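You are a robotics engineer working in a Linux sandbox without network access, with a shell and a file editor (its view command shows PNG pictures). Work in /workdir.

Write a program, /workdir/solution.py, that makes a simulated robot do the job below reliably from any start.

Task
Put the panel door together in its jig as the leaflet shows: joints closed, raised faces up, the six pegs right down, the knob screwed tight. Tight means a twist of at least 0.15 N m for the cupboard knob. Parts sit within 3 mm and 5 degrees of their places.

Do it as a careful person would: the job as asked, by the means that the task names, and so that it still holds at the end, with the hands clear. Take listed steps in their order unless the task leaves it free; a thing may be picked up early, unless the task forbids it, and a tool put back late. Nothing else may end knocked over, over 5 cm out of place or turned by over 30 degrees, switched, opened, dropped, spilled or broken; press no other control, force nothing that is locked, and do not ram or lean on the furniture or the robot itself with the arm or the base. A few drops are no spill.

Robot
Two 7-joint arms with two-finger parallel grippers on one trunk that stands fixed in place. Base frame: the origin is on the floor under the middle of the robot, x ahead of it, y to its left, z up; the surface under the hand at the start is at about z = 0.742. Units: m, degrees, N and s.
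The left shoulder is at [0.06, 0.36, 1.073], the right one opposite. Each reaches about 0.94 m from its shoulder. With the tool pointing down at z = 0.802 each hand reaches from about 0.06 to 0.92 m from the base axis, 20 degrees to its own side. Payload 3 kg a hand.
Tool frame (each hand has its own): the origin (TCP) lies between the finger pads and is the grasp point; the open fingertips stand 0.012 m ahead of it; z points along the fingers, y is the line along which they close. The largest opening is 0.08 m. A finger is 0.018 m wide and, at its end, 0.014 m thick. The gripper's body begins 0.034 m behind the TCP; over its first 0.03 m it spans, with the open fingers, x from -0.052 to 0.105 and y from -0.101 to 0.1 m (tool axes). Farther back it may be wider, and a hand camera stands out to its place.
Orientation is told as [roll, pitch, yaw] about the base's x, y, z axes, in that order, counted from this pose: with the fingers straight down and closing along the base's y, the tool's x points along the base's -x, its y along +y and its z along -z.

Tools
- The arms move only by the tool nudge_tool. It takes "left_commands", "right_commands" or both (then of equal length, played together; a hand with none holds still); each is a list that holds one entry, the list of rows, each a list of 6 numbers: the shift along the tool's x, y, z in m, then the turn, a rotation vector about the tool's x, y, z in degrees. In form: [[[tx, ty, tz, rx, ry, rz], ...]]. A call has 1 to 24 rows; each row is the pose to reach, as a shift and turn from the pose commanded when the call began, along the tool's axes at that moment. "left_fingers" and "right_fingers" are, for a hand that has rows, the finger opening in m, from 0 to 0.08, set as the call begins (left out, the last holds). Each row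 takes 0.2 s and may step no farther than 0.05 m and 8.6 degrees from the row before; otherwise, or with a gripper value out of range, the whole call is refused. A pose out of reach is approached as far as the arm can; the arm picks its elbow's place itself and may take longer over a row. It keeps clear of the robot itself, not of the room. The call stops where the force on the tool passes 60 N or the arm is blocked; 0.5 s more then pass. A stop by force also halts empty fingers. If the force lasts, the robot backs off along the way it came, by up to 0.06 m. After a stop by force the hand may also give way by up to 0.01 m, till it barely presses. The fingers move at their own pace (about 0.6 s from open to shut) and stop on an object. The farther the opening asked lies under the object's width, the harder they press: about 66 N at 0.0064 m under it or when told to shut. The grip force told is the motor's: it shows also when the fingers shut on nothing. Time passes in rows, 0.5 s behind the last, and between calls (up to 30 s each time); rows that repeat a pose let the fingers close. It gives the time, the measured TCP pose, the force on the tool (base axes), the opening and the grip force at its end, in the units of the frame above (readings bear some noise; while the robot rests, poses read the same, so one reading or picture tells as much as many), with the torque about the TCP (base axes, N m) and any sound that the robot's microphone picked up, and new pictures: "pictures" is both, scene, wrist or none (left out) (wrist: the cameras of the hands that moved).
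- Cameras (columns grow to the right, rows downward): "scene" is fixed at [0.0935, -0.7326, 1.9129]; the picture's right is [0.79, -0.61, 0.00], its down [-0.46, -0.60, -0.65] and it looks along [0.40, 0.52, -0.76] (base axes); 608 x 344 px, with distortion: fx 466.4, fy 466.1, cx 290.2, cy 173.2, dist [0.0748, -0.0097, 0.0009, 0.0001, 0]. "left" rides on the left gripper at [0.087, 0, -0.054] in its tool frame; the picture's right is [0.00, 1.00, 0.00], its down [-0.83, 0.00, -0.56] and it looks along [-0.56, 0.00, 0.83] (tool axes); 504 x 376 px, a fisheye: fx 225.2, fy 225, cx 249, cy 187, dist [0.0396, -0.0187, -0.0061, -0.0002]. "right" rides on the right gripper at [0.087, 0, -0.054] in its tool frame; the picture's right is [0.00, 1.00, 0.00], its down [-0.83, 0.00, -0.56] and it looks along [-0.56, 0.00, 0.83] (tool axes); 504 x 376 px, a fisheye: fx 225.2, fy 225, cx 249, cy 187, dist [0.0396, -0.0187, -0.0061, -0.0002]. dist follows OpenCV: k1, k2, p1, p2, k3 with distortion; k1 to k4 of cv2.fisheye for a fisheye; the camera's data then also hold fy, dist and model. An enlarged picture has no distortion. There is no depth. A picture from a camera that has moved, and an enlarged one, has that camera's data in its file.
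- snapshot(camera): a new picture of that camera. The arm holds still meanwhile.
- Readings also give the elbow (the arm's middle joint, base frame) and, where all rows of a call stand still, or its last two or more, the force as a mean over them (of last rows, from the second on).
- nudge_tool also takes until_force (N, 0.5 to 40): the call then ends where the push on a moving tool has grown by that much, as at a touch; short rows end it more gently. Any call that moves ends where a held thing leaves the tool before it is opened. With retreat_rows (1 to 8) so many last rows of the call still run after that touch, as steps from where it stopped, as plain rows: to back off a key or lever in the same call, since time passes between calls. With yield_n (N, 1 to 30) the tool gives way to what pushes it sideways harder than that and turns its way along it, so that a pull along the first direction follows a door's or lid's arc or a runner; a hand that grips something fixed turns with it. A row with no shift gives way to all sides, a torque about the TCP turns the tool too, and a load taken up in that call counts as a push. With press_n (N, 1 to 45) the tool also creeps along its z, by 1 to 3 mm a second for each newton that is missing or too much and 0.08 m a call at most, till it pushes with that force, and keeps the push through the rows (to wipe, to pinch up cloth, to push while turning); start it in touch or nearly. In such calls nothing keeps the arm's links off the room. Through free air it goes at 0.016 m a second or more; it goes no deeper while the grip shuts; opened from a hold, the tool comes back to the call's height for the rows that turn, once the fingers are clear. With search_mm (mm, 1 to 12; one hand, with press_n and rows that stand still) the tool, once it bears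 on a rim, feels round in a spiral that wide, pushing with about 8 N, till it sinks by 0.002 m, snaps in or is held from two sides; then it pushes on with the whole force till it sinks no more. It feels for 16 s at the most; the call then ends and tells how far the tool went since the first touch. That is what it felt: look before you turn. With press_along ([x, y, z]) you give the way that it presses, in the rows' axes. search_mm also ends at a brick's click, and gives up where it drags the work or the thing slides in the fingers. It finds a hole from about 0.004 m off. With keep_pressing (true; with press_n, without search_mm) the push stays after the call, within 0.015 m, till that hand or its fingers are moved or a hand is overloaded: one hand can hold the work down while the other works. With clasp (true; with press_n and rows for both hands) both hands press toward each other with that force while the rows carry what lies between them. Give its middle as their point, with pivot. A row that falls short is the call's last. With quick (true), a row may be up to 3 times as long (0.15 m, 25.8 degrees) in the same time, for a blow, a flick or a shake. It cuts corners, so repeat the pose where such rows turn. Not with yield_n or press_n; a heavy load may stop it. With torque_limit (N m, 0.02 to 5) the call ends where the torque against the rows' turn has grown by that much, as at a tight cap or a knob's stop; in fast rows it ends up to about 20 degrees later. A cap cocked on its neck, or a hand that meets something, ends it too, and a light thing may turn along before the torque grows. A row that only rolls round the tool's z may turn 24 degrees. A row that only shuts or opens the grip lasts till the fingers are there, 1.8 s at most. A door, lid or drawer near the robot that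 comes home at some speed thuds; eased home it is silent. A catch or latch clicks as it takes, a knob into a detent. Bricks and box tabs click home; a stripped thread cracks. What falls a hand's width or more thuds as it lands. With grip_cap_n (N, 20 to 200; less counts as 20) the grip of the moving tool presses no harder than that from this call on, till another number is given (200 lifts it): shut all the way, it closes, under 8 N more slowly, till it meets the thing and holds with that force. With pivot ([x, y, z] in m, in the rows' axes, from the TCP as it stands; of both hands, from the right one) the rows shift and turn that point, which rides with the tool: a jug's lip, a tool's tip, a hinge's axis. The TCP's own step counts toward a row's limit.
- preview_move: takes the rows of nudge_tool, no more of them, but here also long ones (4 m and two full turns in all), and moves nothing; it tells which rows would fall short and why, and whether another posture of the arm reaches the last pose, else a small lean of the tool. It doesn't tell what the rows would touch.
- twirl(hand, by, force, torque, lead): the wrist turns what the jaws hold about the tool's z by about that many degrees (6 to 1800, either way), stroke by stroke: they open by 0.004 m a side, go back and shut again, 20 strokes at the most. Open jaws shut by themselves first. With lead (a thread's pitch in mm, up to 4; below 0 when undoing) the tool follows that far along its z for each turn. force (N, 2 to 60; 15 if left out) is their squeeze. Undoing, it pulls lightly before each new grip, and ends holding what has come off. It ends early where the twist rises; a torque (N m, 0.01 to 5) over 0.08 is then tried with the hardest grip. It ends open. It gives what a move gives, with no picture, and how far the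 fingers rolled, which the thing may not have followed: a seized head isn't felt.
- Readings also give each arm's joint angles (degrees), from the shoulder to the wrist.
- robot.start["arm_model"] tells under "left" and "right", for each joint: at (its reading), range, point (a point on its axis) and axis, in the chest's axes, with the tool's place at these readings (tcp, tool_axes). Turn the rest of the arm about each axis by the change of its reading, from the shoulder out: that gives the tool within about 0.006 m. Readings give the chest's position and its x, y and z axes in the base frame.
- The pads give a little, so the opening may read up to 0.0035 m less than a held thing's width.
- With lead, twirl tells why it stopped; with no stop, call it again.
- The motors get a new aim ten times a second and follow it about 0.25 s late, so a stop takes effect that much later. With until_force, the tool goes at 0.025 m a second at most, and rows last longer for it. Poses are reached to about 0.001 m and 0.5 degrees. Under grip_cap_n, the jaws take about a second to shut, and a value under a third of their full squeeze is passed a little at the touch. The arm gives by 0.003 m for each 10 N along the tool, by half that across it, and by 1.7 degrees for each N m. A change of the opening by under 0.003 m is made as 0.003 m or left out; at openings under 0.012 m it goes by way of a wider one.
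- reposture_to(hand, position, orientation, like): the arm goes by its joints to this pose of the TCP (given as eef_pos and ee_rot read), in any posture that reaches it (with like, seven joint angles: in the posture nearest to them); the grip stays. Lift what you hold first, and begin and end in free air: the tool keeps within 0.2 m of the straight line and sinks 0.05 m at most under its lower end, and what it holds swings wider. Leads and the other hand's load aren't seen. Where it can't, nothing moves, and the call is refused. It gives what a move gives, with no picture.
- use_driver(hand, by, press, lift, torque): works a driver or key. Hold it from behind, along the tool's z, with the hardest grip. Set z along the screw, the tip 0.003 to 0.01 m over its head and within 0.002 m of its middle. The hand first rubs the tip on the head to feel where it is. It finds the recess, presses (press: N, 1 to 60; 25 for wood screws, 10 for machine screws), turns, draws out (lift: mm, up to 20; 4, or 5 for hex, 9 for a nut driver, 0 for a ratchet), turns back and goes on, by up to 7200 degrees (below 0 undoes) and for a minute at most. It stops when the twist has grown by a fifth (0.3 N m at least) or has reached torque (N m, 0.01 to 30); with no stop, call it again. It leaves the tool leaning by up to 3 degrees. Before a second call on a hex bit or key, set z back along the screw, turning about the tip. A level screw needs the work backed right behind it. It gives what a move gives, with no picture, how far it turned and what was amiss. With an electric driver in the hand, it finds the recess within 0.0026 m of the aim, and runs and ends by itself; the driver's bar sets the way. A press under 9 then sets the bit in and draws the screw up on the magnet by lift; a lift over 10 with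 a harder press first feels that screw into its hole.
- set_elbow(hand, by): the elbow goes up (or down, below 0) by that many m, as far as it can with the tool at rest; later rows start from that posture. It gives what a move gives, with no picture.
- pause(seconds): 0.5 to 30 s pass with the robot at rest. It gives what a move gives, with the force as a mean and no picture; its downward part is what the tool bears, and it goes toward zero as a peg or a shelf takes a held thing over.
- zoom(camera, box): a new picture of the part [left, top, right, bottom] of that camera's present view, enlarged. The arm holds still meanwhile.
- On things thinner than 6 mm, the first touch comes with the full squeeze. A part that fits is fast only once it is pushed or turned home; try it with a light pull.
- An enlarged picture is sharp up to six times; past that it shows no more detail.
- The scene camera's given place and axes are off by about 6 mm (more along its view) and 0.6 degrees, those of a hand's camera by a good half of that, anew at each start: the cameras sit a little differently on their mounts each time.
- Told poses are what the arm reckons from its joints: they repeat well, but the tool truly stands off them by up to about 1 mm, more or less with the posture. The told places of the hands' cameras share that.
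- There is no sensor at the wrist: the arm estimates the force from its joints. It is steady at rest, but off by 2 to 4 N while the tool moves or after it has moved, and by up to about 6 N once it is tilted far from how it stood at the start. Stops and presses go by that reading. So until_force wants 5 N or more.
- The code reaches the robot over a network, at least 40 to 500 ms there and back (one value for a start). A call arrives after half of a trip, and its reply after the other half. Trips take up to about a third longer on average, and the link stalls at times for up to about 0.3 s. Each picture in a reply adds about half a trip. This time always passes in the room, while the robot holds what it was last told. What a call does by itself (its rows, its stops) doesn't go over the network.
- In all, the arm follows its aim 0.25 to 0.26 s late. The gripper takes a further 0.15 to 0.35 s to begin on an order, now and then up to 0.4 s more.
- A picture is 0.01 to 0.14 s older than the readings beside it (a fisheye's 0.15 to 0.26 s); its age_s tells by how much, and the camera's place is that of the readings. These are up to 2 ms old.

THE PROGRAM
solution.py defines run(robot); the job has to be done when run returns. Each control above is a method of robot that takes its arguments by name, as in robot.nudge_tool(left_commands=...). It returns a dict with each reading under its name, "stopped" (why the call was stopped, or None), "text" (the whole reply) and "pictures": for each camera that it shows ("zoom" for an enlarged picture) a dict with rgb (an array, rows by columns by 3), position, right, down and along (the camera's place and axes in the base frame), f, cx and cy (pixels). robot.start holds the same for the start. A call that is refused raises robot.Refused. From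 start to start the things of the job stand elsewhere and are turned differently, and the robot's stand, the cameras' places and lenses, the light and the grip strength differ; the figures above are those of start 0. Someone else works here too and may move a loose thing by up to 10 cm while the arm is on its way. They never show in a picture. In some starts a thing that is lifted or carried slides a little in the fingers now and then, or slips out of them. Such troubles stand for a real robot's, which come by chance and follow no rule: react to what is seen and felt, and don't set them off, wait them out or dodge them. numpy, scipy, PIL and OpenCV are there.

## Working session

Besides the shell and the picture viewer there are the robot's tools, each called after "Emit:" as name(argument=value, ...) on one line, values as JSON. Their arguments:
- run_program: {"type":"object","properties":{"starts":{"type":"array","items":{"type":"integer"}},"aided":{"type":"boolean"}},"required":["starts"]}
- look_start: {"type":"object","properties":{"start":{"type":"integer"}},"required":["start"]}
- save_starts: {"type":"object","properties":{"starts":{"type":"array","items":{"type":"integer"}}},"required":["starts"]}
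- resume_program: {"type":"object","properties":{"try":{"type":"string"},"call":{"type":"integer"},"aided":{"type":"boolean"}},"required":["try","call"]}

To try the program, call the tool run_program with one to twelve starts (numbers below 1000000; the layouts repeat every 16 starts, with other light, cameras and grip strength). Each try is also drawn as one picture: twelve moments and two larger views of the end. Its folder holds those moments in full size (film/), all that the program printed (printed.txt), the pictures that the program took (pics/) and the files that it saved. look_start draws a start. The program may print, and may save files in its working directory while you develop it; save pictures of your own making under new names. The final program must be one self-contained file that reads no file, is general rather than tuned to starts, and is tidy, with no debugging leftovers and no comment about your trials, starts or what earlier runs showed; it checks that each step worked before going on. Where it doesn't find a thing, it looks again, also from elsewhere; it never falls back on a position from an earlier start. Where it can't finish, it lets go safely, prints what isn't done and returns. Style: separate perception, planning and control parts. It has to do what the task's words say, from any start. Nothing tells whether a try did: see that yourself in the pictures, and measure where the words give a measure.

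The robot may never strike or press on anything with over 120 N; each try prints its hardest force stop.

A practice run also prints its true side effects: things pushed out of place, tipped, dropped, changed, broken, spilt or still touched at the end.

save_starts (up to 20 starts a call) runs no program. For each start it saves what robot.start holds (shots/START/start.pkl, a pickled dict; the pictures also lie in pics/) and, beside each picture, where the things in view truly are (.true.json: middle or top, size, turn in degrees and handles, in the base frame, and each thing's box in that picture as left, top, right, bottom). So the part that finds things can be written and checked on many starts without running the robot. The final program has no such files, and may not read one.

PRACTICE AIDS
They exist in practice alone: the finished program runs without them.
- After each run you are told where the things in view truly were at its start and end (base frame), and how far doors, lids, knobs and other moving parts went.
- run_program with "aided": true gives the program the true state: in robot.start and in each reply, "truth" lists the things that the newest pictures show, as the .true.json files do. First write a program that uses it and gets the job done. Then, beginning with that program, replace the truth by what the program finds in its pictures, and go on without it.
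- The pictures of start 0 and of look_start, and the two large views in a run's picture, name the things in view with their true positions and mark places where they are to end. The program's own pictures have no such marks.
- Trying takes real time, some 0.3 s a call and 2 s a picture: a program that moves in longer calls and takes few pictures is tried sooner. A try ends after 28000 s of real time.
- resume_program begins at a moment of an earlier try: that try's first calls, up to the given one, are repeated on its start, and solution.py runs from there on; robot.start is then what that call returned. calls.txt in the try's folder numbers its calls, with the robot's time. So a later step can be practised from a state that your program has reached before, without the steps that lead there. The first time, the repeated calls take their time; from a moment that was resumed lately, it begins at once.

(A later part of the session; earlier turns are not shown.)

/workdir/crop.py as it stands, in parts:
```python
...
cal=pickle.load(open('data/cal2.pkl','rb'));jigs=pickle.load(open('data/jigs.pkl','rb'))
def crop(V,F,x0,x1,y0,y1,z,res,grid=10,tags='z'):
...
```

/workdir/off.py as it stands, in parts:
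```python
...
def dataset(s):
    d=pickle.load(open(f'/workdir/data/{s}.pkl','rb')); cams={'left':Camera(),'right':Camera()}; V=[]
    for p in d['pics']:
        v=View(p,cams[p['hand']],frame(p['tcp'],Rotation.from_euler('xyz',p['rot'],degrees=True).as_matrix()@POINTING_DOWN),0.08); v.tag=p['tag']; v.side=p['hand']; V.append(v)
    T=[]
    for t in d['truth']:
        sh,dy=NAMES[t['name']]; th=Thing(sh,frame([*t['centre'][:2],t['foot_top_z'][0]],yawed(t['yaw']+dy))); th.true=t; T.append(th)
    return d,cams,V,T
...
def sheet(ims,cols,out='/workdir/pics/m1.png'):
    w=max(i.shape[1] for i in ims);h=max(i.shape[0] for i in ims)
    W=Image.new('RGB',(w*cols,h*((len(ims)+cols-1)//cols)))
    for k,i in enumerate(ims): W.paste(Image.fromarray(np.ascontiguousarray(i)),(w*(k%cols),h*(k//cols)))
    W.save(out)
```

```bash
cd /workdir && ls && cat src/a_model.py
```

```text
base0.py
camlib.py
collect.py
crop.py
data
meas.py
mont.py
off.py
pics
runs
shots
show.py
solution.py
src
start0
t1.py
t10.py
t2.py
t3.py
t4.py
t5.py
t6.py
t7.py
t8.py
t9.py
"""Assembles a four-panel door in its jig with a two-armed robot.

The file has five parts: geometry and the model of the kit, perception, planning,
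control, and the job itself. Lengths are metres, except in the tables of the kit's and the
hand's sizes, which are millimetres.
"""
import itertools

import cv2
import numpy as np
from scipy.spatial.transform import Rotation

# ======================================================================================
# Geometry
# ======================================================================================

MM = 0.001
DEG = np.pi / 180
UP = np.array([0.0, 0.0, 1.0])


def frame(position=(0, 0, 0), rotation=None):
    pose = np.eye(4)
    pose[:3, 3] = position
    if rotation is not None:
        pose[:3, :3] = rotation
    return pose


def turn(vector):
    """Rotation matrix of a rotation vector in radians."""
    return cv2.Rodrigues(np.asarray(vector, float))[0]


def turn_vector(rotation):
    return Rotation.from_matrix(rotation).as_rotvec()


def yawed(degrees):
    return turn(UP * degrees * DEG)


def inverse(pose):
    return frame(-pose[:3, :3].T @ pose[:3, 3], pose[:3, :3].T)


def apply(pose, points):
    return np.asarray(points, float) @ pose[:3, :3].T + pose[:3, 3]


def shifted(pose, offset):
    return frame(pose[:3, 3] + offset, pose[:3, :3])


def turned_about(pose, point, vector):
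    rotation = turn(vector)
    return frame(point + rotation @ (pose[:3, 3] - point), rotation @ pose[:3, :3])


def unit(vector):
    return vector / (np.linalg.norm(vector, axis=-1, keepdims=True) + 1e-12)


def heading(vector):
    return np.arctan2(vector[1], vector[0]) / DEG


def wrapped(degrees):
    return (degrees + 180) % 360 - 180


def angle_between(a, b):
    return np.arccos(np.clip(a @ b, -1, 1)) / DEG


def swing(a, b):
    """Rotation vector of the shortest turn from direction a to direction b."""
    return unit(np.cross(a, b)) * angle_between(a, b) * DEG


def as_boxes(rows):
    """Rows of (x0, x1, y0, y1, z0, z1) in millimetres as an array [box, axis, low/high]."""
    return np.array(rows, float).reshape(-1, 3, 2) * MM


def surface_points(boxes, spacing):
    clouds = []
    for box in boxes:
        axes = [np.linspace(lo, hi, 1 + int(np.ceil((hi - lo) / spacing))) for lo, hi in box]
        grid = np.stack(np.meshgrid(*axes), -1).reshape(-1, 3)
        clouds.append(grid[((grid == box[:, 0]) | (grid == box[:, 1])).any(1)])
    return np.concatenate(clouds)


def box_distance(boxes, points):
    """Signed distance of each point to the nearest of the boxes."""
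    gap = np.maximum(boxes[None, :, :, 0] - points[:, None], points[:, None] - boxes[None, :, :, 1])
    return (np.linalg.norm(np.maximum(gap, 0), axis=2) + np.minimum(gap.max(2), 0)).min(1)


# ======================================================================================
# The kit
#
# The jig's frame has its origin on the board under the middle of the hinge stile's slotted
# face; x runs into that stile, y to the left and z up. A part's own frame has its origin
# under its middle, and the jig's axes once the part is in its place.
# ======================================================================================

def line(a, b):
    return np.array([a, b], float)


def rectangle(x, y, z):
    corners = [(-x, -y, z), (x, -y, z), (x, y, z), (-x, y, z)]
    return [line(corners[i - 1], corners[i]) for i in range(4)]


def circle(x, y, z, radius):
    angles = np.linspace(0, 2 * np.pi, 13)
    radius /= np.cos(np.pi / 12)
    return np.stack([x + radius * np.cos(angles), y + radius * np.sin(angles), np.full(13, z)], 1)


class Shape:
    """A flat-faced part: boxes for its bulk, edges that always show, and fainter ones."""

    def __init__(self, name, boxes, outline=(), detail=()):
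        self.name = name
        self.boxes = as_boxes(boxes)
        self.height = self.boxes[:, 2, 1].max()
        self.middle = (self.boxes[:, :, 0].min(0) + self.boxes[:, :, 1].max(0)) / 2
        self.cloud = surface_points(self.boxes, 8 * MM if len(outline) else 1.0)
        self.radius = np.linalg.norm(self.cloud - self.middle, axis=1).max()
        samples = []
        for number, edge in enumerate([*outline, *detail]):
            for a, b in zip(edge[:-1], edge[1:]):
                count = max(1, int(np.linalg.norm(b - a) ** 0.7 / 1.5))
                samples += [[*(a + (b - a) * (k + 0.5) / count) * MM, *unit(b - a), number] for k in range(count)]
        self.samples = np.array(samples).reshape(-1, 7)
        self.outline_count = len(outline)

    def edges_from(self, eye):
        """Points, tangents and edge numbers of the edges that show from this point of view."""
        shown = self.samples[~self.hides(self.samples[:, :3], eye, -0.3 * MM)]
        return shown[:, :3], shown[:, 3:6], shown[:, 6].astype(int)

    def hides(self, points, eye, margin):
        ray = (eye - points)[:, None] + 1e-12
        low = (self.boxes[None, :, :, 0] - margin - points[:, None]) / ray
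        high = (self.boxes[None, :, :, 1] + margin - points[:, None]) / ray
        enters, leaves = np.minimum(low, high).max(2), np.maximum(low, high).min(2)
        return (np.maximum(enters, 0.005) < np.minimum(leaves, 1)).any(1)


class RoundShape(Shape):
    """A turned part, given by its profile of (radius, height) from the foot up."""

    def __init__(self, name, boxes, profile):
        super().__init__(name, boxes)
        self.profile = np.array(profile, float) * MM
        self.outline_count = 4
        angles = np.arange(12) * np.pi / 6
        heights = np.union1d(self.profile[:, 1], np.linspace(0, self.height, 8))
        self.cloud = np.array([[r * np.cos(a), r * np.sin(a), z]
                               for z, r in zip(heights, self.radius_at(heights)) for a in angles])

    def radius_at(self, height):
        return np.interp(height, self.profile[:, 1], self.profile[:, 0], left=0, right=0)

    def edges_from(self, eye):
        profile = np.vstack([[0, 0], self.profile, [0, self.height]])
        along = unit(np.diff(profile, axis=0))
        normals = np.stack([along[:, 1], -along[:, 0]], 1)
        distance, bearing = np.hypot(eye[0], eye[1]) + 1e-9, np.arctan2(eye[1], eye[0])
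        found = []
        for a, b, (nr, nz), (tr, tz) in zip(profile[:-1], profile[1:], normals, along):
            cosine = (nr * a[0] + nz * (a[1] - eye[2])) / (nr * distance + 1e-12)
            if abs(cosine) < 1:
                count = max(1, int(np.linalg.norm(b - a) / (2.5 * MM)))
                for k, side in itertools.product(range(count), (-1, 1)):
                    (r, z), phi = a + (b - a) * (k + 0.5) / count, bearing + side * np.arccos(cosine)
                    found.append([r * np.cos(phi), r * np.sin(phi), z, tr * np.cos(phi), tr * np.sin(phi), tz])
        for (r, z), below, above in zip(profile[1:-1], normals[:-1], normals[1:]):
            if below[0] * above[1] > below[1] * above[0]:
                phis = np.linspace(0, 2 * np.pi, int(np.pi * r / MM), endpoint=False)
                sight = np.stack([distance * np.cos(phis - bearing) - r, np.full(len(phis), eye[2] - z)], 1)
                for phi in phis[(sight @ below) * (sight @ above) < 0]:
                    found.append([r * np.cos(phi), r * np.sin(phi), z, -np.sin(phi), np.cos(phi), 0])
        found = np.array(found).reshape(-1, 6)
        found = found[~self.hides(found[:, :3], eye, -0.3 * MM)]
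        across = unit(np.cross(eye - self.middle, UP))
        offset = found[:, :3] - self.middle
        quarter = 2 * (offset @ across > 0) + (offset @ np.cross(across, eye - self.middle) > 0)
        return found[:, :3], found[:, 3:], quarter

    def hides(self, points, eye, margin):
        ray = unit(eye - points)
        nearest = np.maximum(((self.middle - points) * ray).sum(1), 0)
        steps = np.maximum(nearest[:, None] + np.linspace(-self.radius, self.radius, 17), 1.5 * MM)
        path = points[:, None] + steps[..., None] * ray[:, None]
        radius = self.radius_at(path[..., 2])
        return ((radius > 0) & (np.hypot(path[..., 0], path[..., 1]) < radius + margin)).any(1)


RAIL_Y = (130, 20, -130)
HOLE_DEPTH = 16
RAIL_LENGTH = 116
STUD = (0, -57)
BOARD_THICKNESS = 12 * MM


def stile_shape(name, side):
    """A stile whose slot opens toward side (1 or -1) along x."""
    holes = [circle(side * (18 - HOLE_DEPTH), y, 20, 5.05) for y in RAIL_Y]
    slot = [line((side * 18, -140, z), (side * 18, 140, z)) for z in (7, 13)]
    boxes = [(-18, 18, -158, 158, 0, 20)]
    if side > 0:
        boxes.append((STUD[0] - 3, STUD[0] + 3, STUD[1] - 3, STUD[1] + 3, 20, 30))
    return Shape(name, boxes, rectangle(18, 158, 20) + holes, slot + rectangle(18, 158, 0))


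def rail_shape(name, half_width, grooves):
    half, tenon = RAIL_LENGTH / 2, half_width - 7
    outline = rectangle(half, half_width, 20)
    for end in (-1, 1):
        outline += [circle(end * (half + HOLE_DEPTH), 0, 12.5, 5.5),
                    line((end * 86, 2 - tenon, 11.5), (end * 86, tenon - 2, 11.5))]
        outline += [line((end * 60, y, 12.5), (end * 83, y, 12.5)) for y in (-tenon, tenon)]
    detail = [line((-half, side * half_width, z), (half, side * half_width, z)) for side in grooves for z in (7, 13)]
    boxes = [(-half, half, -half_width, half_width, 0, 20), (-86, 86, -tenon, tenon, 7.5, 11.5)]
    return Shape(name, boxes, outline, detail + rectangle(half, half_width, 0))


def panel_shape(name, half_length):
    boxes = [(-27.5, 27.5, -half_length, half_length, 7.5, 11.5),
             (-20.5, 20.5, 7 - half_length, half_length - 7, 0, 7.5),
             (-13, 13, 15 - half_length, half_length - 15, 11.5, 18)]
    detail = rectangle(20.5, half_length - 7, 12.3) + rectangle(13, half_length - 15, 18)
    return Shape(name, boxes, rectangle(27.5, half_length, 11.5), detail)


def muntin_shape(name, half_length):
    body = half_length - 6
    tips = [line((-4, y, 11.5), (4, y, 11.5)) for y in (-half_length, half_length)]
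    grooves = [line((x, -body, z), (x, body, z)) for x in (-14, 14) for z in (7, 13)]
    boxes = [(-14, 14, -body, body, 0, 19.5), (-7, 7, -half_length, half_length, 7.5, 11.5)]
    return Shape(name, boxes, rectangle(14, body, 19.5) + tips, grooves + rectangle(14, body, 0))


HINGE_STILE = stile_shape("hinge stile", -1)
KNOB_STILE = stile_shape("knob stile", 1)
LOCK_RAIL = rail_shape("lock rail", 22, (-1, 1))
END_RAIL = rail_shape("end rail", 18, (-1, 1))
SHORT_PANEL = panel_shape("short panel", 40.5)
LONG_PANEL = panel_shape("long panel", 60.5)
SHORT_MUNTIN = muntin_shape("short muntin", 40.5)
LONG_MUNTIN = muntin_shape("long muntin", 60.5)
PEG = RoundShape("peg", [(-5, 5, -5, 5, 0, 40)], [(2.8, 0), (5, 6), (5, 39), (4, 40)])
KNOB = RoundShape("knob", [(-14, 14, -14, 14, 15, 30), (-8, 8, -8, 8, 0, 15)],
                  [(8.5, 0), (8.5, 4), (6.5, 8), (6.5, 14), (14, 17), (14, 26), (7, 30)])


class Thing:
    """A shape at a pose in the base frame."""

    def __init__(self, shape, pose):
        self.shape = shape
        self.pose = pose
        self.score = 0.0

    @property
    def middle(self):
        return apply(self.pose, self.shape.middle)

    @property
    def tilt(self):
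        return angle_between(self.pose[:3, 2], UP)

    @property
    def cloud(self):
        return apply(self.pose, self.shape.cloud)

    def distance(self, points):
        return box_distance(self.shape.boxes, apply(inverse(self.pose), points))


# ======================================================================================
# The hand, in its tool frame
# ======================================================================================

POINTING_DOWN = np.diag([-1.0, 1.0, -1.0])
FINGERTIP = 12 * MM
PALM_BOXES = [(-24, 24, -103, 103, -130, -40), (-53, -24, -19, 19, -95, -46)]
CAMERA_BOXES = [(24, 108, -18, 18, -110, -36)]


def finger_boxes(opening):
    half = opening / MM / 2
    right = [(-9, 9, half, half + 14.5, -8, 12), (-10, 10, half + 6, half + 21, -18, -8),
             (-11, 11, half + 6, half + 28, -42, -18)]
    return right + [(x0, x1, -y1, -y0, z0, z1) for x0, x1, y0, y1, z0, z1 in right]
```

```bash
cd /workdir && cat src/b_fit.py && cat off.py && cat crop.py
```

```text
# ======================================================================================
# Perception: cameras, and fitting shapes to the edges in their pictures
# ======================================================================================

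FREE = np.array([10 * MM] * 3 + [15 * DEG] * 3)
LEVEL = FREE * [1, 1, 1, 0, 0, 1]
FLAT = FREE * [1, 1, 0.03, 0, 0, 1]
MOUNT_PLAY = np.array([3 * MM, 3 * MM, 6 * MM, 0.35 * DEG, 0.35 * DEG, 0.35 * DEG])


class Camera:
    """A hand camera: how it sits on its mount, against how it is said to sit."""

    def __init__(self):
        self.correction = np.zeros(6)


class View:
    """One picture, with the camera and the hand as they stood when it was taken."""

    def __init__(self, picture, camera, tool, opening):
        left, _, right = np.linalg.svd(np.array([picture[k] for k in ("right", "down", "along")], float).T)
        self.told = frame(picture["position"], left @ right)
        self.camera = camera
        self.rgb = cv2.GaussianBlur(np.asarray(picture["rgb"], np.float32), (0, 0), 0.6)
        self.size = np.array(self.rgb.shape[1::-1])
        self.focal = np.array([picture["f"], picture.get("fy", picture["f"])], float)
        self.centre = np.array([picture["cx"], picture["cy"]], float) - 0.5
        self.fisheye = picture["dist"] if picture.get("model") == "fisheye" else None
        self.hand = Thing(Shape("hand", finger_boxes(opening) + PALM_BOXES), tool)

    @property
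    def pose(self):
        return self.told @ frame(self.camera.correction[:3], turn(self.camera.correction[3:]))

    @property
    def eye(self):
        return apply(self.told, self.camera.correction[:3])

    def project(self, points):
        return self.project_local(apply(inverse(self.pose), points))

    def project_local(self, local):
        if self.fisheye is None:
            return local[..., :2] / np.maximum(local[..., 2:], 1e-4) * self.focal + self.centre
        radius = np.hypot(local[..., 0], local[..., 1]) + 1e-12
        theta = np.arctan2(radius, local[..., 2])
        bent = theta * np.polyval([*self.fisheye[::-1], 1], theta ** 2)
        bent = np.where(theta < 1.05, bent, 5.0)
        return local[..., :2] * (bent / radius)[..., None] * self.focal + self.centre

    def colours(self, pixels):
        pixels = np.clip(pixels, -9, 9000).astype(np.float32)
        return cv2.remap(self.rgb, pixels, None, cv2.INTER_LINEAR, borderMode=cv2.BORDER_REPLICATE)

    def contains(self, pixels, border=3):
        return ((pixels > border) & (pixels < self.size - 1 - border)).all(-1)

    def shows(self, points, scene=()):
        """Which points are in the picture and hidden neither by the hand nor by the scene."""
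        shown = self.contains(self.project(points))
        eye = self.eye
        for other, margin in [(self.hand, 3 * MM)] + [(thing, 0.0) for thing in scene]:
            offset = np.cross(unit(points - eye), other.middle - eye)
            test = np.flatnonzero(shown & (np.linalg.norm(offset, axis=1) < other.shape.radius + margin))
            if len(test):
                back = inverse(other.pose)
                shown[test] = ~other.shape.hides(apply(back, points[test]), apply(back, eye), margin)
        return shown


def contrast(change):
    """How striking a relative change of colour is; changes of hue count more than shading."""
    shade = change.mean(-1, keepdims=True)
    return np.sqrt(shade[..., 0] ** 2 + 2 * ((change - shade) ** 2).sum(-1))


def saturated(strength, half=0.1):
    return strength ** 2 / (strength ** 2 + half ** 2)


class EdgeScan:
    """Scan lines laid across a thing's predicted edges in one view, and the edges on them."""

    BINS = np.arange(-12, 13)

    def __init__(self, view, thing, scene, reach):
        points, tangents, numbers = thing.shape.edges_from(apply(inverse(thing.pose), view.eye))
        points, tangents = apply(thing.pose, points), tangents @ thing.pose[:3, :3].T
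        keep = view.shows(points, [other for other in scene if other is not thing])
        self.view, self.points, self.numbers = view, points[keep], numbers[keep]
        self.outline = self.numbers < thing.shape.outline_count
        if keep.any():
            self._scan(tangents[keep], reach)

    def _scan(self, tangents, reach):
        probes = self.view.project(self.points[:, None] + np.vstack([np.zeros(3), np.eye(3) * 1e-5]))
        pixels, slope = probes[:, 0], (probes[:, 1:] - probes[:, :1]) / 1e-5
        along = np.einsum("ni,nij->nj", tangents, slope)
        normals = unit(along)[:, ::-1] * [1, -1]
        gradient = np.einsum("nij,nj->ni", slope, normals)
        scale = np.linalg.norm(gradient, axis=1)
        step = np.maximum(reach * scale / 10, 0.7)
        grid = pixels[:, None] + self.BINS[:, None] * (step[:, None] * normals)[:, None]
        profile = sum(self.view.colours(grid + k * MM * along[:, None]) for k in (-1, -0.5, 0, 0.5, 1)) / 5
        before, after = profile[:, :-4] + profile[:, 1:-3], profile[:, 3:-1] + profile[:, 4:]
        strength = contrast((after - before) / (2 * profile.mean(1, keepdims=True) + 20))
        a, b, c = strength[:, :-2], strength[:, 1:-1], strength[:, 2:]
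        metres_per_bin = (step / scale)[:, None]
        self.peaks = np.where((b > a) & (b >= c), b, 0)
        self.offsets = (self.BINS[3:-3] + np.clip((c - a) / (2 * np.maximum(2 * b - a - c, 1e-9)), -1, 1)) * metres_per_bin
        self.directions = gradient / scale[:, None]
        self.noise = np.hypot(0.35 / scale, 0.15 * MM)

    def match(self, expected, spread):
        """Offset and strength of the likeliest edge on each line."""
        spread = np.maximum(spread, 2 * self.noise)[:, None]
        merit = saturated(self.peaks, 0.25) * np.exp(-0.5 * ((self.offsets - expected[:, None]) / spread) ** 2)
        best = np.arange(len(merit)), merit.argmax(1)
        return self.offsets[best], self.peaks[best]

    def motion(self, centre):
        """How the edges move across the lines per shift of the thing and turn about centre."""
        return np.hstack([self.directions, np.cross(self.points - centre, self.directions)])


def fit(things, views, scene, freedom, reaches=(4 * MM, 2 * MM, MM), camera=None):
    """Moves the things (and corrects the camera, if given) till their edges meet those seen."""
    count = 6 * len(things) + 6
    total = np.zeros(count)
    if camera:
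        total[-6:] = camera.correction / MOUNT_PLAY
    for reach in reaches:
        terms = []
        for (index, thing), view in itertools.product(enumerate(things), views):
            scan = EdgeScan(view, thing, scene, 1.5 * reach)
            if len(scan.points):
                mount = -scan.motion(view.eye) @ np.kron(np.eye(2), view.told[:3, :3]) * MOUNT_PLAY
                jacobian = np.hstack([scan.motion(thing.middle) * freedom, mount * (view.camera is camera)])
                terms.append((scan, jacobian, np.r_[6 * index:6 * index + 6, count - 6:count]))
        change = np.zeros(count)
        for spread in reach * np.array([0.8, 0.6, 0.45, 0.3]):
            normal, pull = np.eye(count), -(total + change)
            for scan, jacobian, slots in terms:
                expected = jacobian @ change[slots]
                offset, strength = scan.match(expected, spread)
                miss = offset - expected
                weight = saturated(strength) * np.where(scan.outline, 1, 0.25) / scan.noise ** 2
                weight /= (1 + (miss / np.maximum(1.5 * spread, 2 * scan.noise)) ** 2) ** 2
                normal[np.ix_(slots, slots)] += jacobian.T @ (jacobian * weight[:, None])
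                pull[slots] += jacobian.T @ (weight * miss)
            change += np.linalg.solve(normal, pull)
        total += change
        for thing, twist in zip(things, change[:-6].reshape(-1, 6) * freedom):
            thing.pose = shifted(turned_about(thing.pose, thing.middle, twist[3:]), twist[:3])
        if camera:
            camera.correction = total[-6:] * MOUNT_PLAY


def support(thing, views, scene):
    """From 0 to 1, how well the pictures bear out all sides of the outline; None if unseen."""
    found, weights, numbers = [], [], []
    for view in views:
        scan = EdgeScan(view, thing, scene, 2 * MM)
        if scan.outline.any():
            offset, strength = scan.match(np.zeros(len(scan.points)), 0.5 * MM)
            found.append((saturated(strength) * np.exp(-(offset / (0.4 * MM + 2 * scan.noise)) ** 4))[scan.outline])
            weights.append(scan.noise[scan.outline] ** -2)
            numbers.append(scan.numbers[scan.outline])
    if sum(map(len, found)) < 10:
        return None
    found, weights, numbers = map(np.concatenate, (found, weights, numbers))
    sides = [np.average(found[numbers == n], weights=weights[numbers == n]) for n in np.unique(numbers)]
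    return float(np.average(found, weights=weights) + np.mean(sorted(sides)[:max(1, len(sides) // 3)])) / 2


import glob,pickle,time,sys
from PIL import Image
for f in sorted(glob.glob('/workdir/src/*.py')): exec(compile(open(f).read(),f,'exec'))
np.set_printoptions(precision=2,suppress=True,linewidth=170)
NAMES={'knob stile':(KNOB_STILE,90),'end rail':(END_RAIL,90),'lock rail':(LOCK_RAIL,90),'short raised panel':(SHORT_PANEL,90),'long raised panel':(LONG_PANEL,90),'short muntin':(SHORT_MUNTIN,90),'long muntin':(LONG_MUNTIN,90),'drawbore peg':(PEG,0)}
STARTS=[0,2,3,4,6,8,9,10,12,13,14,15]
def dataset(s):
    d=pickle.load(open(f'/workdir/data/{s}.pkl','rb')); cams={'left':Camera(),'right':Camera()}; V=[]
    for p in d['pics']:
        v=View(p,cams[p['hand']],frame(p['tcp'],Rotation.from_euler('xyz',p['rot'],degrees=True).as_matrix()@POINTING_DOWN),0.08); v.tag=p['tag']; v.side=p['hand']; V.append(v)
    T=[]
    for t in d['truth']:
        sh,dy=NAMES[t['name']]; th=Thing(sh,frame([*t['centre'][:2],t['foot_top_z'][0]],yawed(t['yaw']+dy))); th.true=t; T.append(th)
    return d,cams,V,T
def draw(view,things,scene=None,sc=1):
    im=cv2.resize(view.rgb.clip(0,255).astype(np.uint8),None,fx=sc,fy=sc,interpolation=cv2.INTER_CUBIC)
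    for t in things:
        s=EdgeScan(view,t,things if scene is None else scene,2*MM)
        for (u,v),o in zip((view.project(s.points)+.5)*sc-.5,s.outline): cv2.circle(im,(int(round(u)),int(round(v))),1,(0,255,255) if o else (255,0,255),-1)
    return im[::-1,::-1]
def sheet(ims,cols,out='/workdir/pics/m1.png'):
    w=max(i.shape[1] for i in ims);h=max(i.shape[0] for i in ims)
    W=Image.new('RGB',(w*cols,h*((len(ims)+cols-1)//cols)))
    for k,i in enumerate(ims): W.paste(Image.fromarray(np.ascontiguousarray(i)),(w*(k%cols),h*(k//cols)))
    W.save(out)
exec(open('off.py').read())
cal=pickle.load(open('data/cal2.pkl','rb'));jigs=pickle.load(open('data/jigs.pkl','rb'))
def crop(V,F,x0,x1,y0,y1,z,res,grid=10,tags='z'):
    X,Y=np.meshgrid(np.arange(x1,x0,-res),np.arange(y1,y0,-res),indexing='ij')
    P=apply(F,np.stack([X,Y,0*X+z],-1)*MM); best=np.full(X.shape,-9.); im=np.zeros((*X.shape,3))
    for v in V:
        uv=v.project(P); q=unit(v.eye-P[P.shape[0]//2,P.shape[1]//2])[2]+0.15*(v.tag[-1]=='z')+0*X
        if res>0.5: q=unit(v.eye-P)[...,2]
        q=np.where(v.shows(P.reshape(-1,3)).reshape(X.shape),q,-10); m=q>best; best[m]=q[m]; im[m]=v.colours(uv)[m]
    im=np.clip(im*110/np.median(im),0,255).astype(np.uint8)
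    for x in range(int(np.ceil(x0/grid))*grid,x1,grid):
        cv2.putText(im,str(x),(0,int((x1-x)/res)+4),0,.35,(255,255,0))
        for y in range(int(np.ceil(y0/grid))*grid,y1,grid):
            cv2.drawMarker(im,(int(round((y1-y)/res)),int(round((x1-x)/res))),(0,255,255),0,3); cv2.putText(im,str(y),(int((y1-y)/res)-10,10),0,.35,(255,255,0))
    return im
s=13
```

```bash
cd /workdir && cat collect.py && cat camlib.py && cat t5.py && cat mont.py show.py
```

```text
import numpy as np, json, pickle, time
from scipy.spatial.transform import Rotation as Rot
DOWN=np.diag([-1.,1,-1])
def rot(r,p,y): return Rot.from_euler('xyz',[r,p,y],degrees=True).as_matrix()@DOWN
CAM=np.array([0.087,0,-0.054])
class Rb:
    def __init__(s,robot):
        s.r=robot; s.last=robot.start; s.log=[]
        s.cmd={h:(np.array(s.last[h+'_eef_pos']),np.array(s.last[h+'_ee_rot'],float)) for h in('left','right')}
    def go(s,**tg):
        n=1
        for h,(p,e) in tg.items():
            n=max(n,int(np.ceil(np.linalg.norm(p-s.cmd[h][0])/0.045)),int(np.ceil(np.linalg.norm(e-s.cmd[h][1])/8)))
        fr=list(np.arange(1,n+1)/n)+[1,1]
        while fr:
            part,fr=fr[:24],fr[24:]; a={}
            if 'st' not in locals(): st={h:s.cmd[h] for h in tg}
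            for h,(p,e) in tg.items():
                p0,e0=s.cmd[h]; Q=rot(*e0); rows=[]
                for f in part:
                    pp=st[h][0]+(p-st[h][0])*f; ee=st[h][1]+(e-st[h][1])*f
                    rows.append([*map(float,Q.T@(pp-p0)),*map(float,Rot.from_matrix(Q.T@rot(*ee)).as_rotvec(degrees=True))])
                a[h+'_commands']=[rows]; s.cmd[h]=(pp,ee)
            s.last=s.r.nudge_tool(**a)
        for h in tg:
            err=np.linalg.norm(s.last[h+'_eef_pos']-s.cmd[h][0])
            if err>0.003 or s.last['stopped'] or 'reach' in s.last['text']:
                print('SHORT',h,tg[h],err,s.last['stopped'],[l for l in s.last['text'].split('\n') if 'reach' in l])
                s.cmd[h]=(np.array(s.last[h+'_eef_pos']),np.array(s.last[h+'_ee_rot'],float))
    def keep(s,h,tag,pic):
        pic=dict(pic); pic.update(hand=h,tag=tag,tcp=s.last[h+'_eef_pos'],rot=s.last[h+'_ee_rot'],q=s.last[h+'_joint angles']); s.log.append(pic); return pic
    def snap(s,h,tag): return s.keep(h,tag,s.r.snapshot(camera=h)['pictures'][h])
    def zoom(s,h,tag,pt,rad):
        p,e=s.cmd[h]; R=rot(*e); pic=dict(s.r.start['pictures'][h])
        pic.update(position=p+R@CAM,right=R@[0,1,0],down=R@[-.8265,0,-.563],along=R@[-.563,0,.8265])
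        uv=project(pic,pt); k=225*np.arctan(rad/np.linalg.norm(pt-pic['position']))
        k=min(k,150); uv=np.clip(uv,k+1,[503-k,375-k])
        return s.keep(h,tag,s.r.zoom(camera=h,box=[int(uv[0]-k),int(uv[1]-k),int(uv[0]+k),int(uv[1]+k)])['pictures']['zoom'])
def at(cam,pitch,yaw=0,roll=0): return (np.array(cam)-rot(roll,pitch,yaw)@CAM,np.array([roll,pitch,yaw],float))
def wd(h,pe):
    p,e=pe; z=rot(*e)[:,2]; w=p-0.207*z-[0.06,0.36 if h=='left' else -0.36,1.073]
    n=w-(w@z)*z; return np.linalg.norm(w-0.088*n/np.linalg.norm(n))
def run(robot):
    b=Rb(robot); T=robot.start['truth']
    held=[t for t in T if t['name']=='knob stile'][0]; zb=held['foot_top_z'][0]
    yaw=[t for t in T if 'peg' in t['name'] and t['foot_top_z'][0]>zb+0.001][0]['yaw']+90
    a=np.radians(yaw); U=np.array([np.cos(a),np.sin(a),0]);V=np.array([-np.sin(a),np.cos(a),0]);Z=np.array([0,0,1.])
    sp=max([t for t in T if t['name']=='short raised panel'],key=lambda t:t['centre']@U)
    O=np.array([*sp['centre'][:2],zb])+0.008*U+0.23*V
    for yl in (0.56,0.36,0.16):
        b.go(left=at([0.52,yl,1.08],10),right=at([0.52,yl-0.58,1.08],10))
        for h in('left','right'):
            pic=b.snap(h,'survey'); b.zoom(h,'surveyz',np.array([*pic['position'][:2],zb]),0.17)
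    for vl in (0.08,0.26,0.44):
        tg={}
        for h,v in(('left',vl),('right',vl-0.56)):
            u=-0.03
            while wd(h,at(O+u*U+v*V+0.27*Z,3,yaw))>0.69: u-=0.01
            tg[h]=at(O+u*U+v*V+0.27*Z,3,yaw)
        b.go(**tg)
        for h,v in(('left',vl),('right',vl-0.56)):
            pic=b.snap(h,'survey'); b.zoom(h,'surveyz',O+v*V,0.16)
    C={'left':np.array(min([t for t in T if 'rail' in t['name'] and t['tilt']==0],key=lambda t:np.hypot(t['centre'][0]-0.55,t['centre'][1]-0.4))['centre']),
       'right':np.array(min([t for t in T if ('pan' in t['name'] or 'mun' in t['name']) and t['tilt']==0],key=lambda t:np.hypot(t['centre'][0]-0.55,t['centre'][1]+0.3))['centre'])}
    for h,sg in(('left',-1),('right',1)):
        o='right' if h=='left' else 'left'
        b.go(**{o:(np.array([0.45,0.55*sg,1.05]),np.zeros(3))})
        az=np.degrees(np.arctan2(C[h][1]+0.36*sg,C[h][0]-0.06))
        for y,pitch,ang in((-70,0,32),(0,-18,48),(0,20,5),(70,0,32),(140,0,32)):
            y=az+sg*y; r=np.radians
            cam=C[h]+0.2*np.array([-np.cos(r(y))*np.sin(r(ang)),-np.sin(r(y))*np.sin(r(ang)),np.cos(r(ang))])
            b.go(**{h:at(cam,pitch,y)})
            b.snap(h,'cal'); b.zoom(h,'calz',C[h],0.1)
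    pickle.dump(dict(pics=b.log,truth=T,O=O,yaw=yaw,C=C),open('data.pkl','wb'))
import numpy as np, cv2, json
from PIL import Image
def load(path):
    d=json.load(open(path.replace('.png','.json')))
    d['rgb']=np.array(Image.open(path).convert('RGB'))
    return d
def Rc(p): return np.array([p['right'],p['down'],p['along']],float)
def project(p,X):
    X=np.asarray(X,float)
    c=(X-np.array(p['position']))@Rc(p).T
    x,y,z=c[...,0],c[...,1],c[...,2]
    m=p.get('model'); fy=p.get('fy',p['f'])
    if m=='fisheye':
        r=np.hypot(x,y)+1e-12; th=np.arctan2(r,z); k=p['dist']; t2=th*th
        td=th*(1+t2*(k[0]+t2*(k[1]+t2*(k[2]+t2*k[3]))))
        td=np.where(th<1.25,td,50)
        u,v=x/r*td,y/r*td
    else:
        z=np.where(z>1e-6,z,1e-6)
        u,v=x/z,y/z
        if m=='radial':
            k1,k2,p1,p2,k3=p['dist']; r2=np.minimum(u*u+v*v,2); s=1+r2*(k1+r2*(k2+r2*k3))
            u,v=u*s+2*p1*u*v+p2*(r2+2*u*u),v*s+p1*(r2+2*v*v)+2*p2*u*v
    return np.stack([p['f']*u+p['cx'],fy*v+p['cy']],-1)
def ortho(p,z,x0,x1,y0,y1,res):
    xs=np.arange(x1,x0,-res); ys=np.arange(y1,y0,-res)
    X,Y=np.meshgrid(xs,ys,indexing='ij')
    uv=project(p,np.stack([X,Y,np.full_like(X,z)],-1)).astype(np.float32)
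    return cv2.remap(p['rgb'],uv[...,0],uv[...,1],cv2.INTER_CUBIC)
exec(open('off.py').read())
out={}
for s in STARTS:
    d,cams,V,T=dataset(s); t0=time.time()
    for h in cams:
        vs=[v for v in V if v.side==h and v.tag=='calz']
        best=None
        for trial in range(4):
            th=[Thing(t.shape,t.pose) for t in T if t.true['tilt']==0 and t.shape is not PEG and np.linalg.norm(t.middle-d['C'][h])<0.02]
            cams[h].correction=np.r_[np.random.randn(3)*0.002*(trial>0),0,0,0]
            fit(th,vs,th,LEVEL*0.1,(10*MM,8*MM,6*MM),cams[h])
            fit(th,vs,th,LEVEL,(4*MM,3*MM,2*MM,MM,MM),cams[h])
            sc=support(th[0],vs,th)
            if best is None or sc>best[0]: best=(sc,cams[h].correction.copy(),th[0])
        cams[h].correction=best[1]; out[s,h]=best[1]
        print(s,h,best[2].shape.name,round(best[0],2),best[1][:3]/MM,best[1][3:]/DEG,'err',(best[2].middle-d['C'][h])/MM,round(time.time()-t0,1))
pickle.dump(out,open('data/cal.pkl','wb'))
import sys
from PIL import Image
# mont.py out cols [rot] files...
out=sys.argv[1]; cols=int(sys.argv[2]); fs=sys.argv[3:]
rot=0; sc=1
while fs[0].startswith('-'):
    if fs[0]=='-r': rot=180
    else: sc=float(fs[0][2:])
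    fs=fs[1:]
ims=[Image.open(f).convert('RGB').rotate(rot) for f in fs]
if sc!=1: ims=[i.resize((int(i.width*sc),int(i.height*sc)),Image.LANCZOS) for i in ims]
w=max(i.width for i in ims);h=max(i.height for i in ims)
W=Image.new('RGB',(w*cols,h*((len(ims)+cols-1)//cols)))
for k,i in enumerate(ims): W.paste(i,(w*(k%cols),h*(k//cols)))
W.save(out)
import json,sys,glob
for s in sys.argv[1:]:
    seen={}
    for f in sorted(glob.glob(f'shots/{s}/pics/*.true.json')):
        d=json.load(open(f))
        for k in d:
            if k not in('things','time_s'): print(k,d[k])
        for t in d['things']:
            t=dict(t); t.pop('box',None)
            seen[json.dumps(t)]=1
    print('start',s)
    for k in sorted(seen): print('  ',k)
```

View /workdir/start0/pics/000_scene.png

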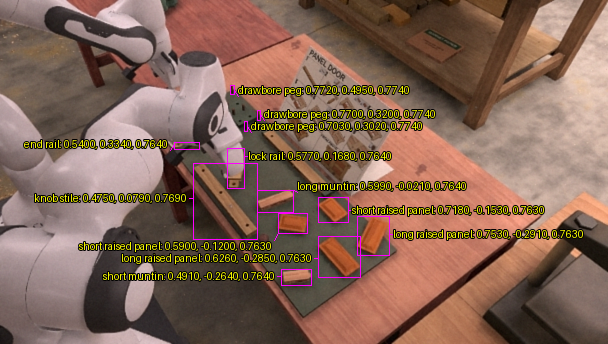

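```bash
cd /workdir && cat > t11.py <<'E'
exec(open('crop.py').read())
ims=[]
for s in map(int,sys.argv[1:]):
    d,cams,V,T=dataset(s)
    for h in cams: cams[h].correction=cal[s,h]
    F=jigs[s]
    im=crop([v for v in V if v.tag=='survey'],F,-380,100,-540,540,10,1.3,grid=100); cv2.putText(im,'L%d'%s,(400,30),0,.7,(255,255,255),2); ims.append(im)
sheet(ims,2)
E
python t11.py 0 2 3 4 6 8; ls pics
```

```text
all_right.png
all_scene.png
m1.png
m2.png
maps0.png
maps1.png
```

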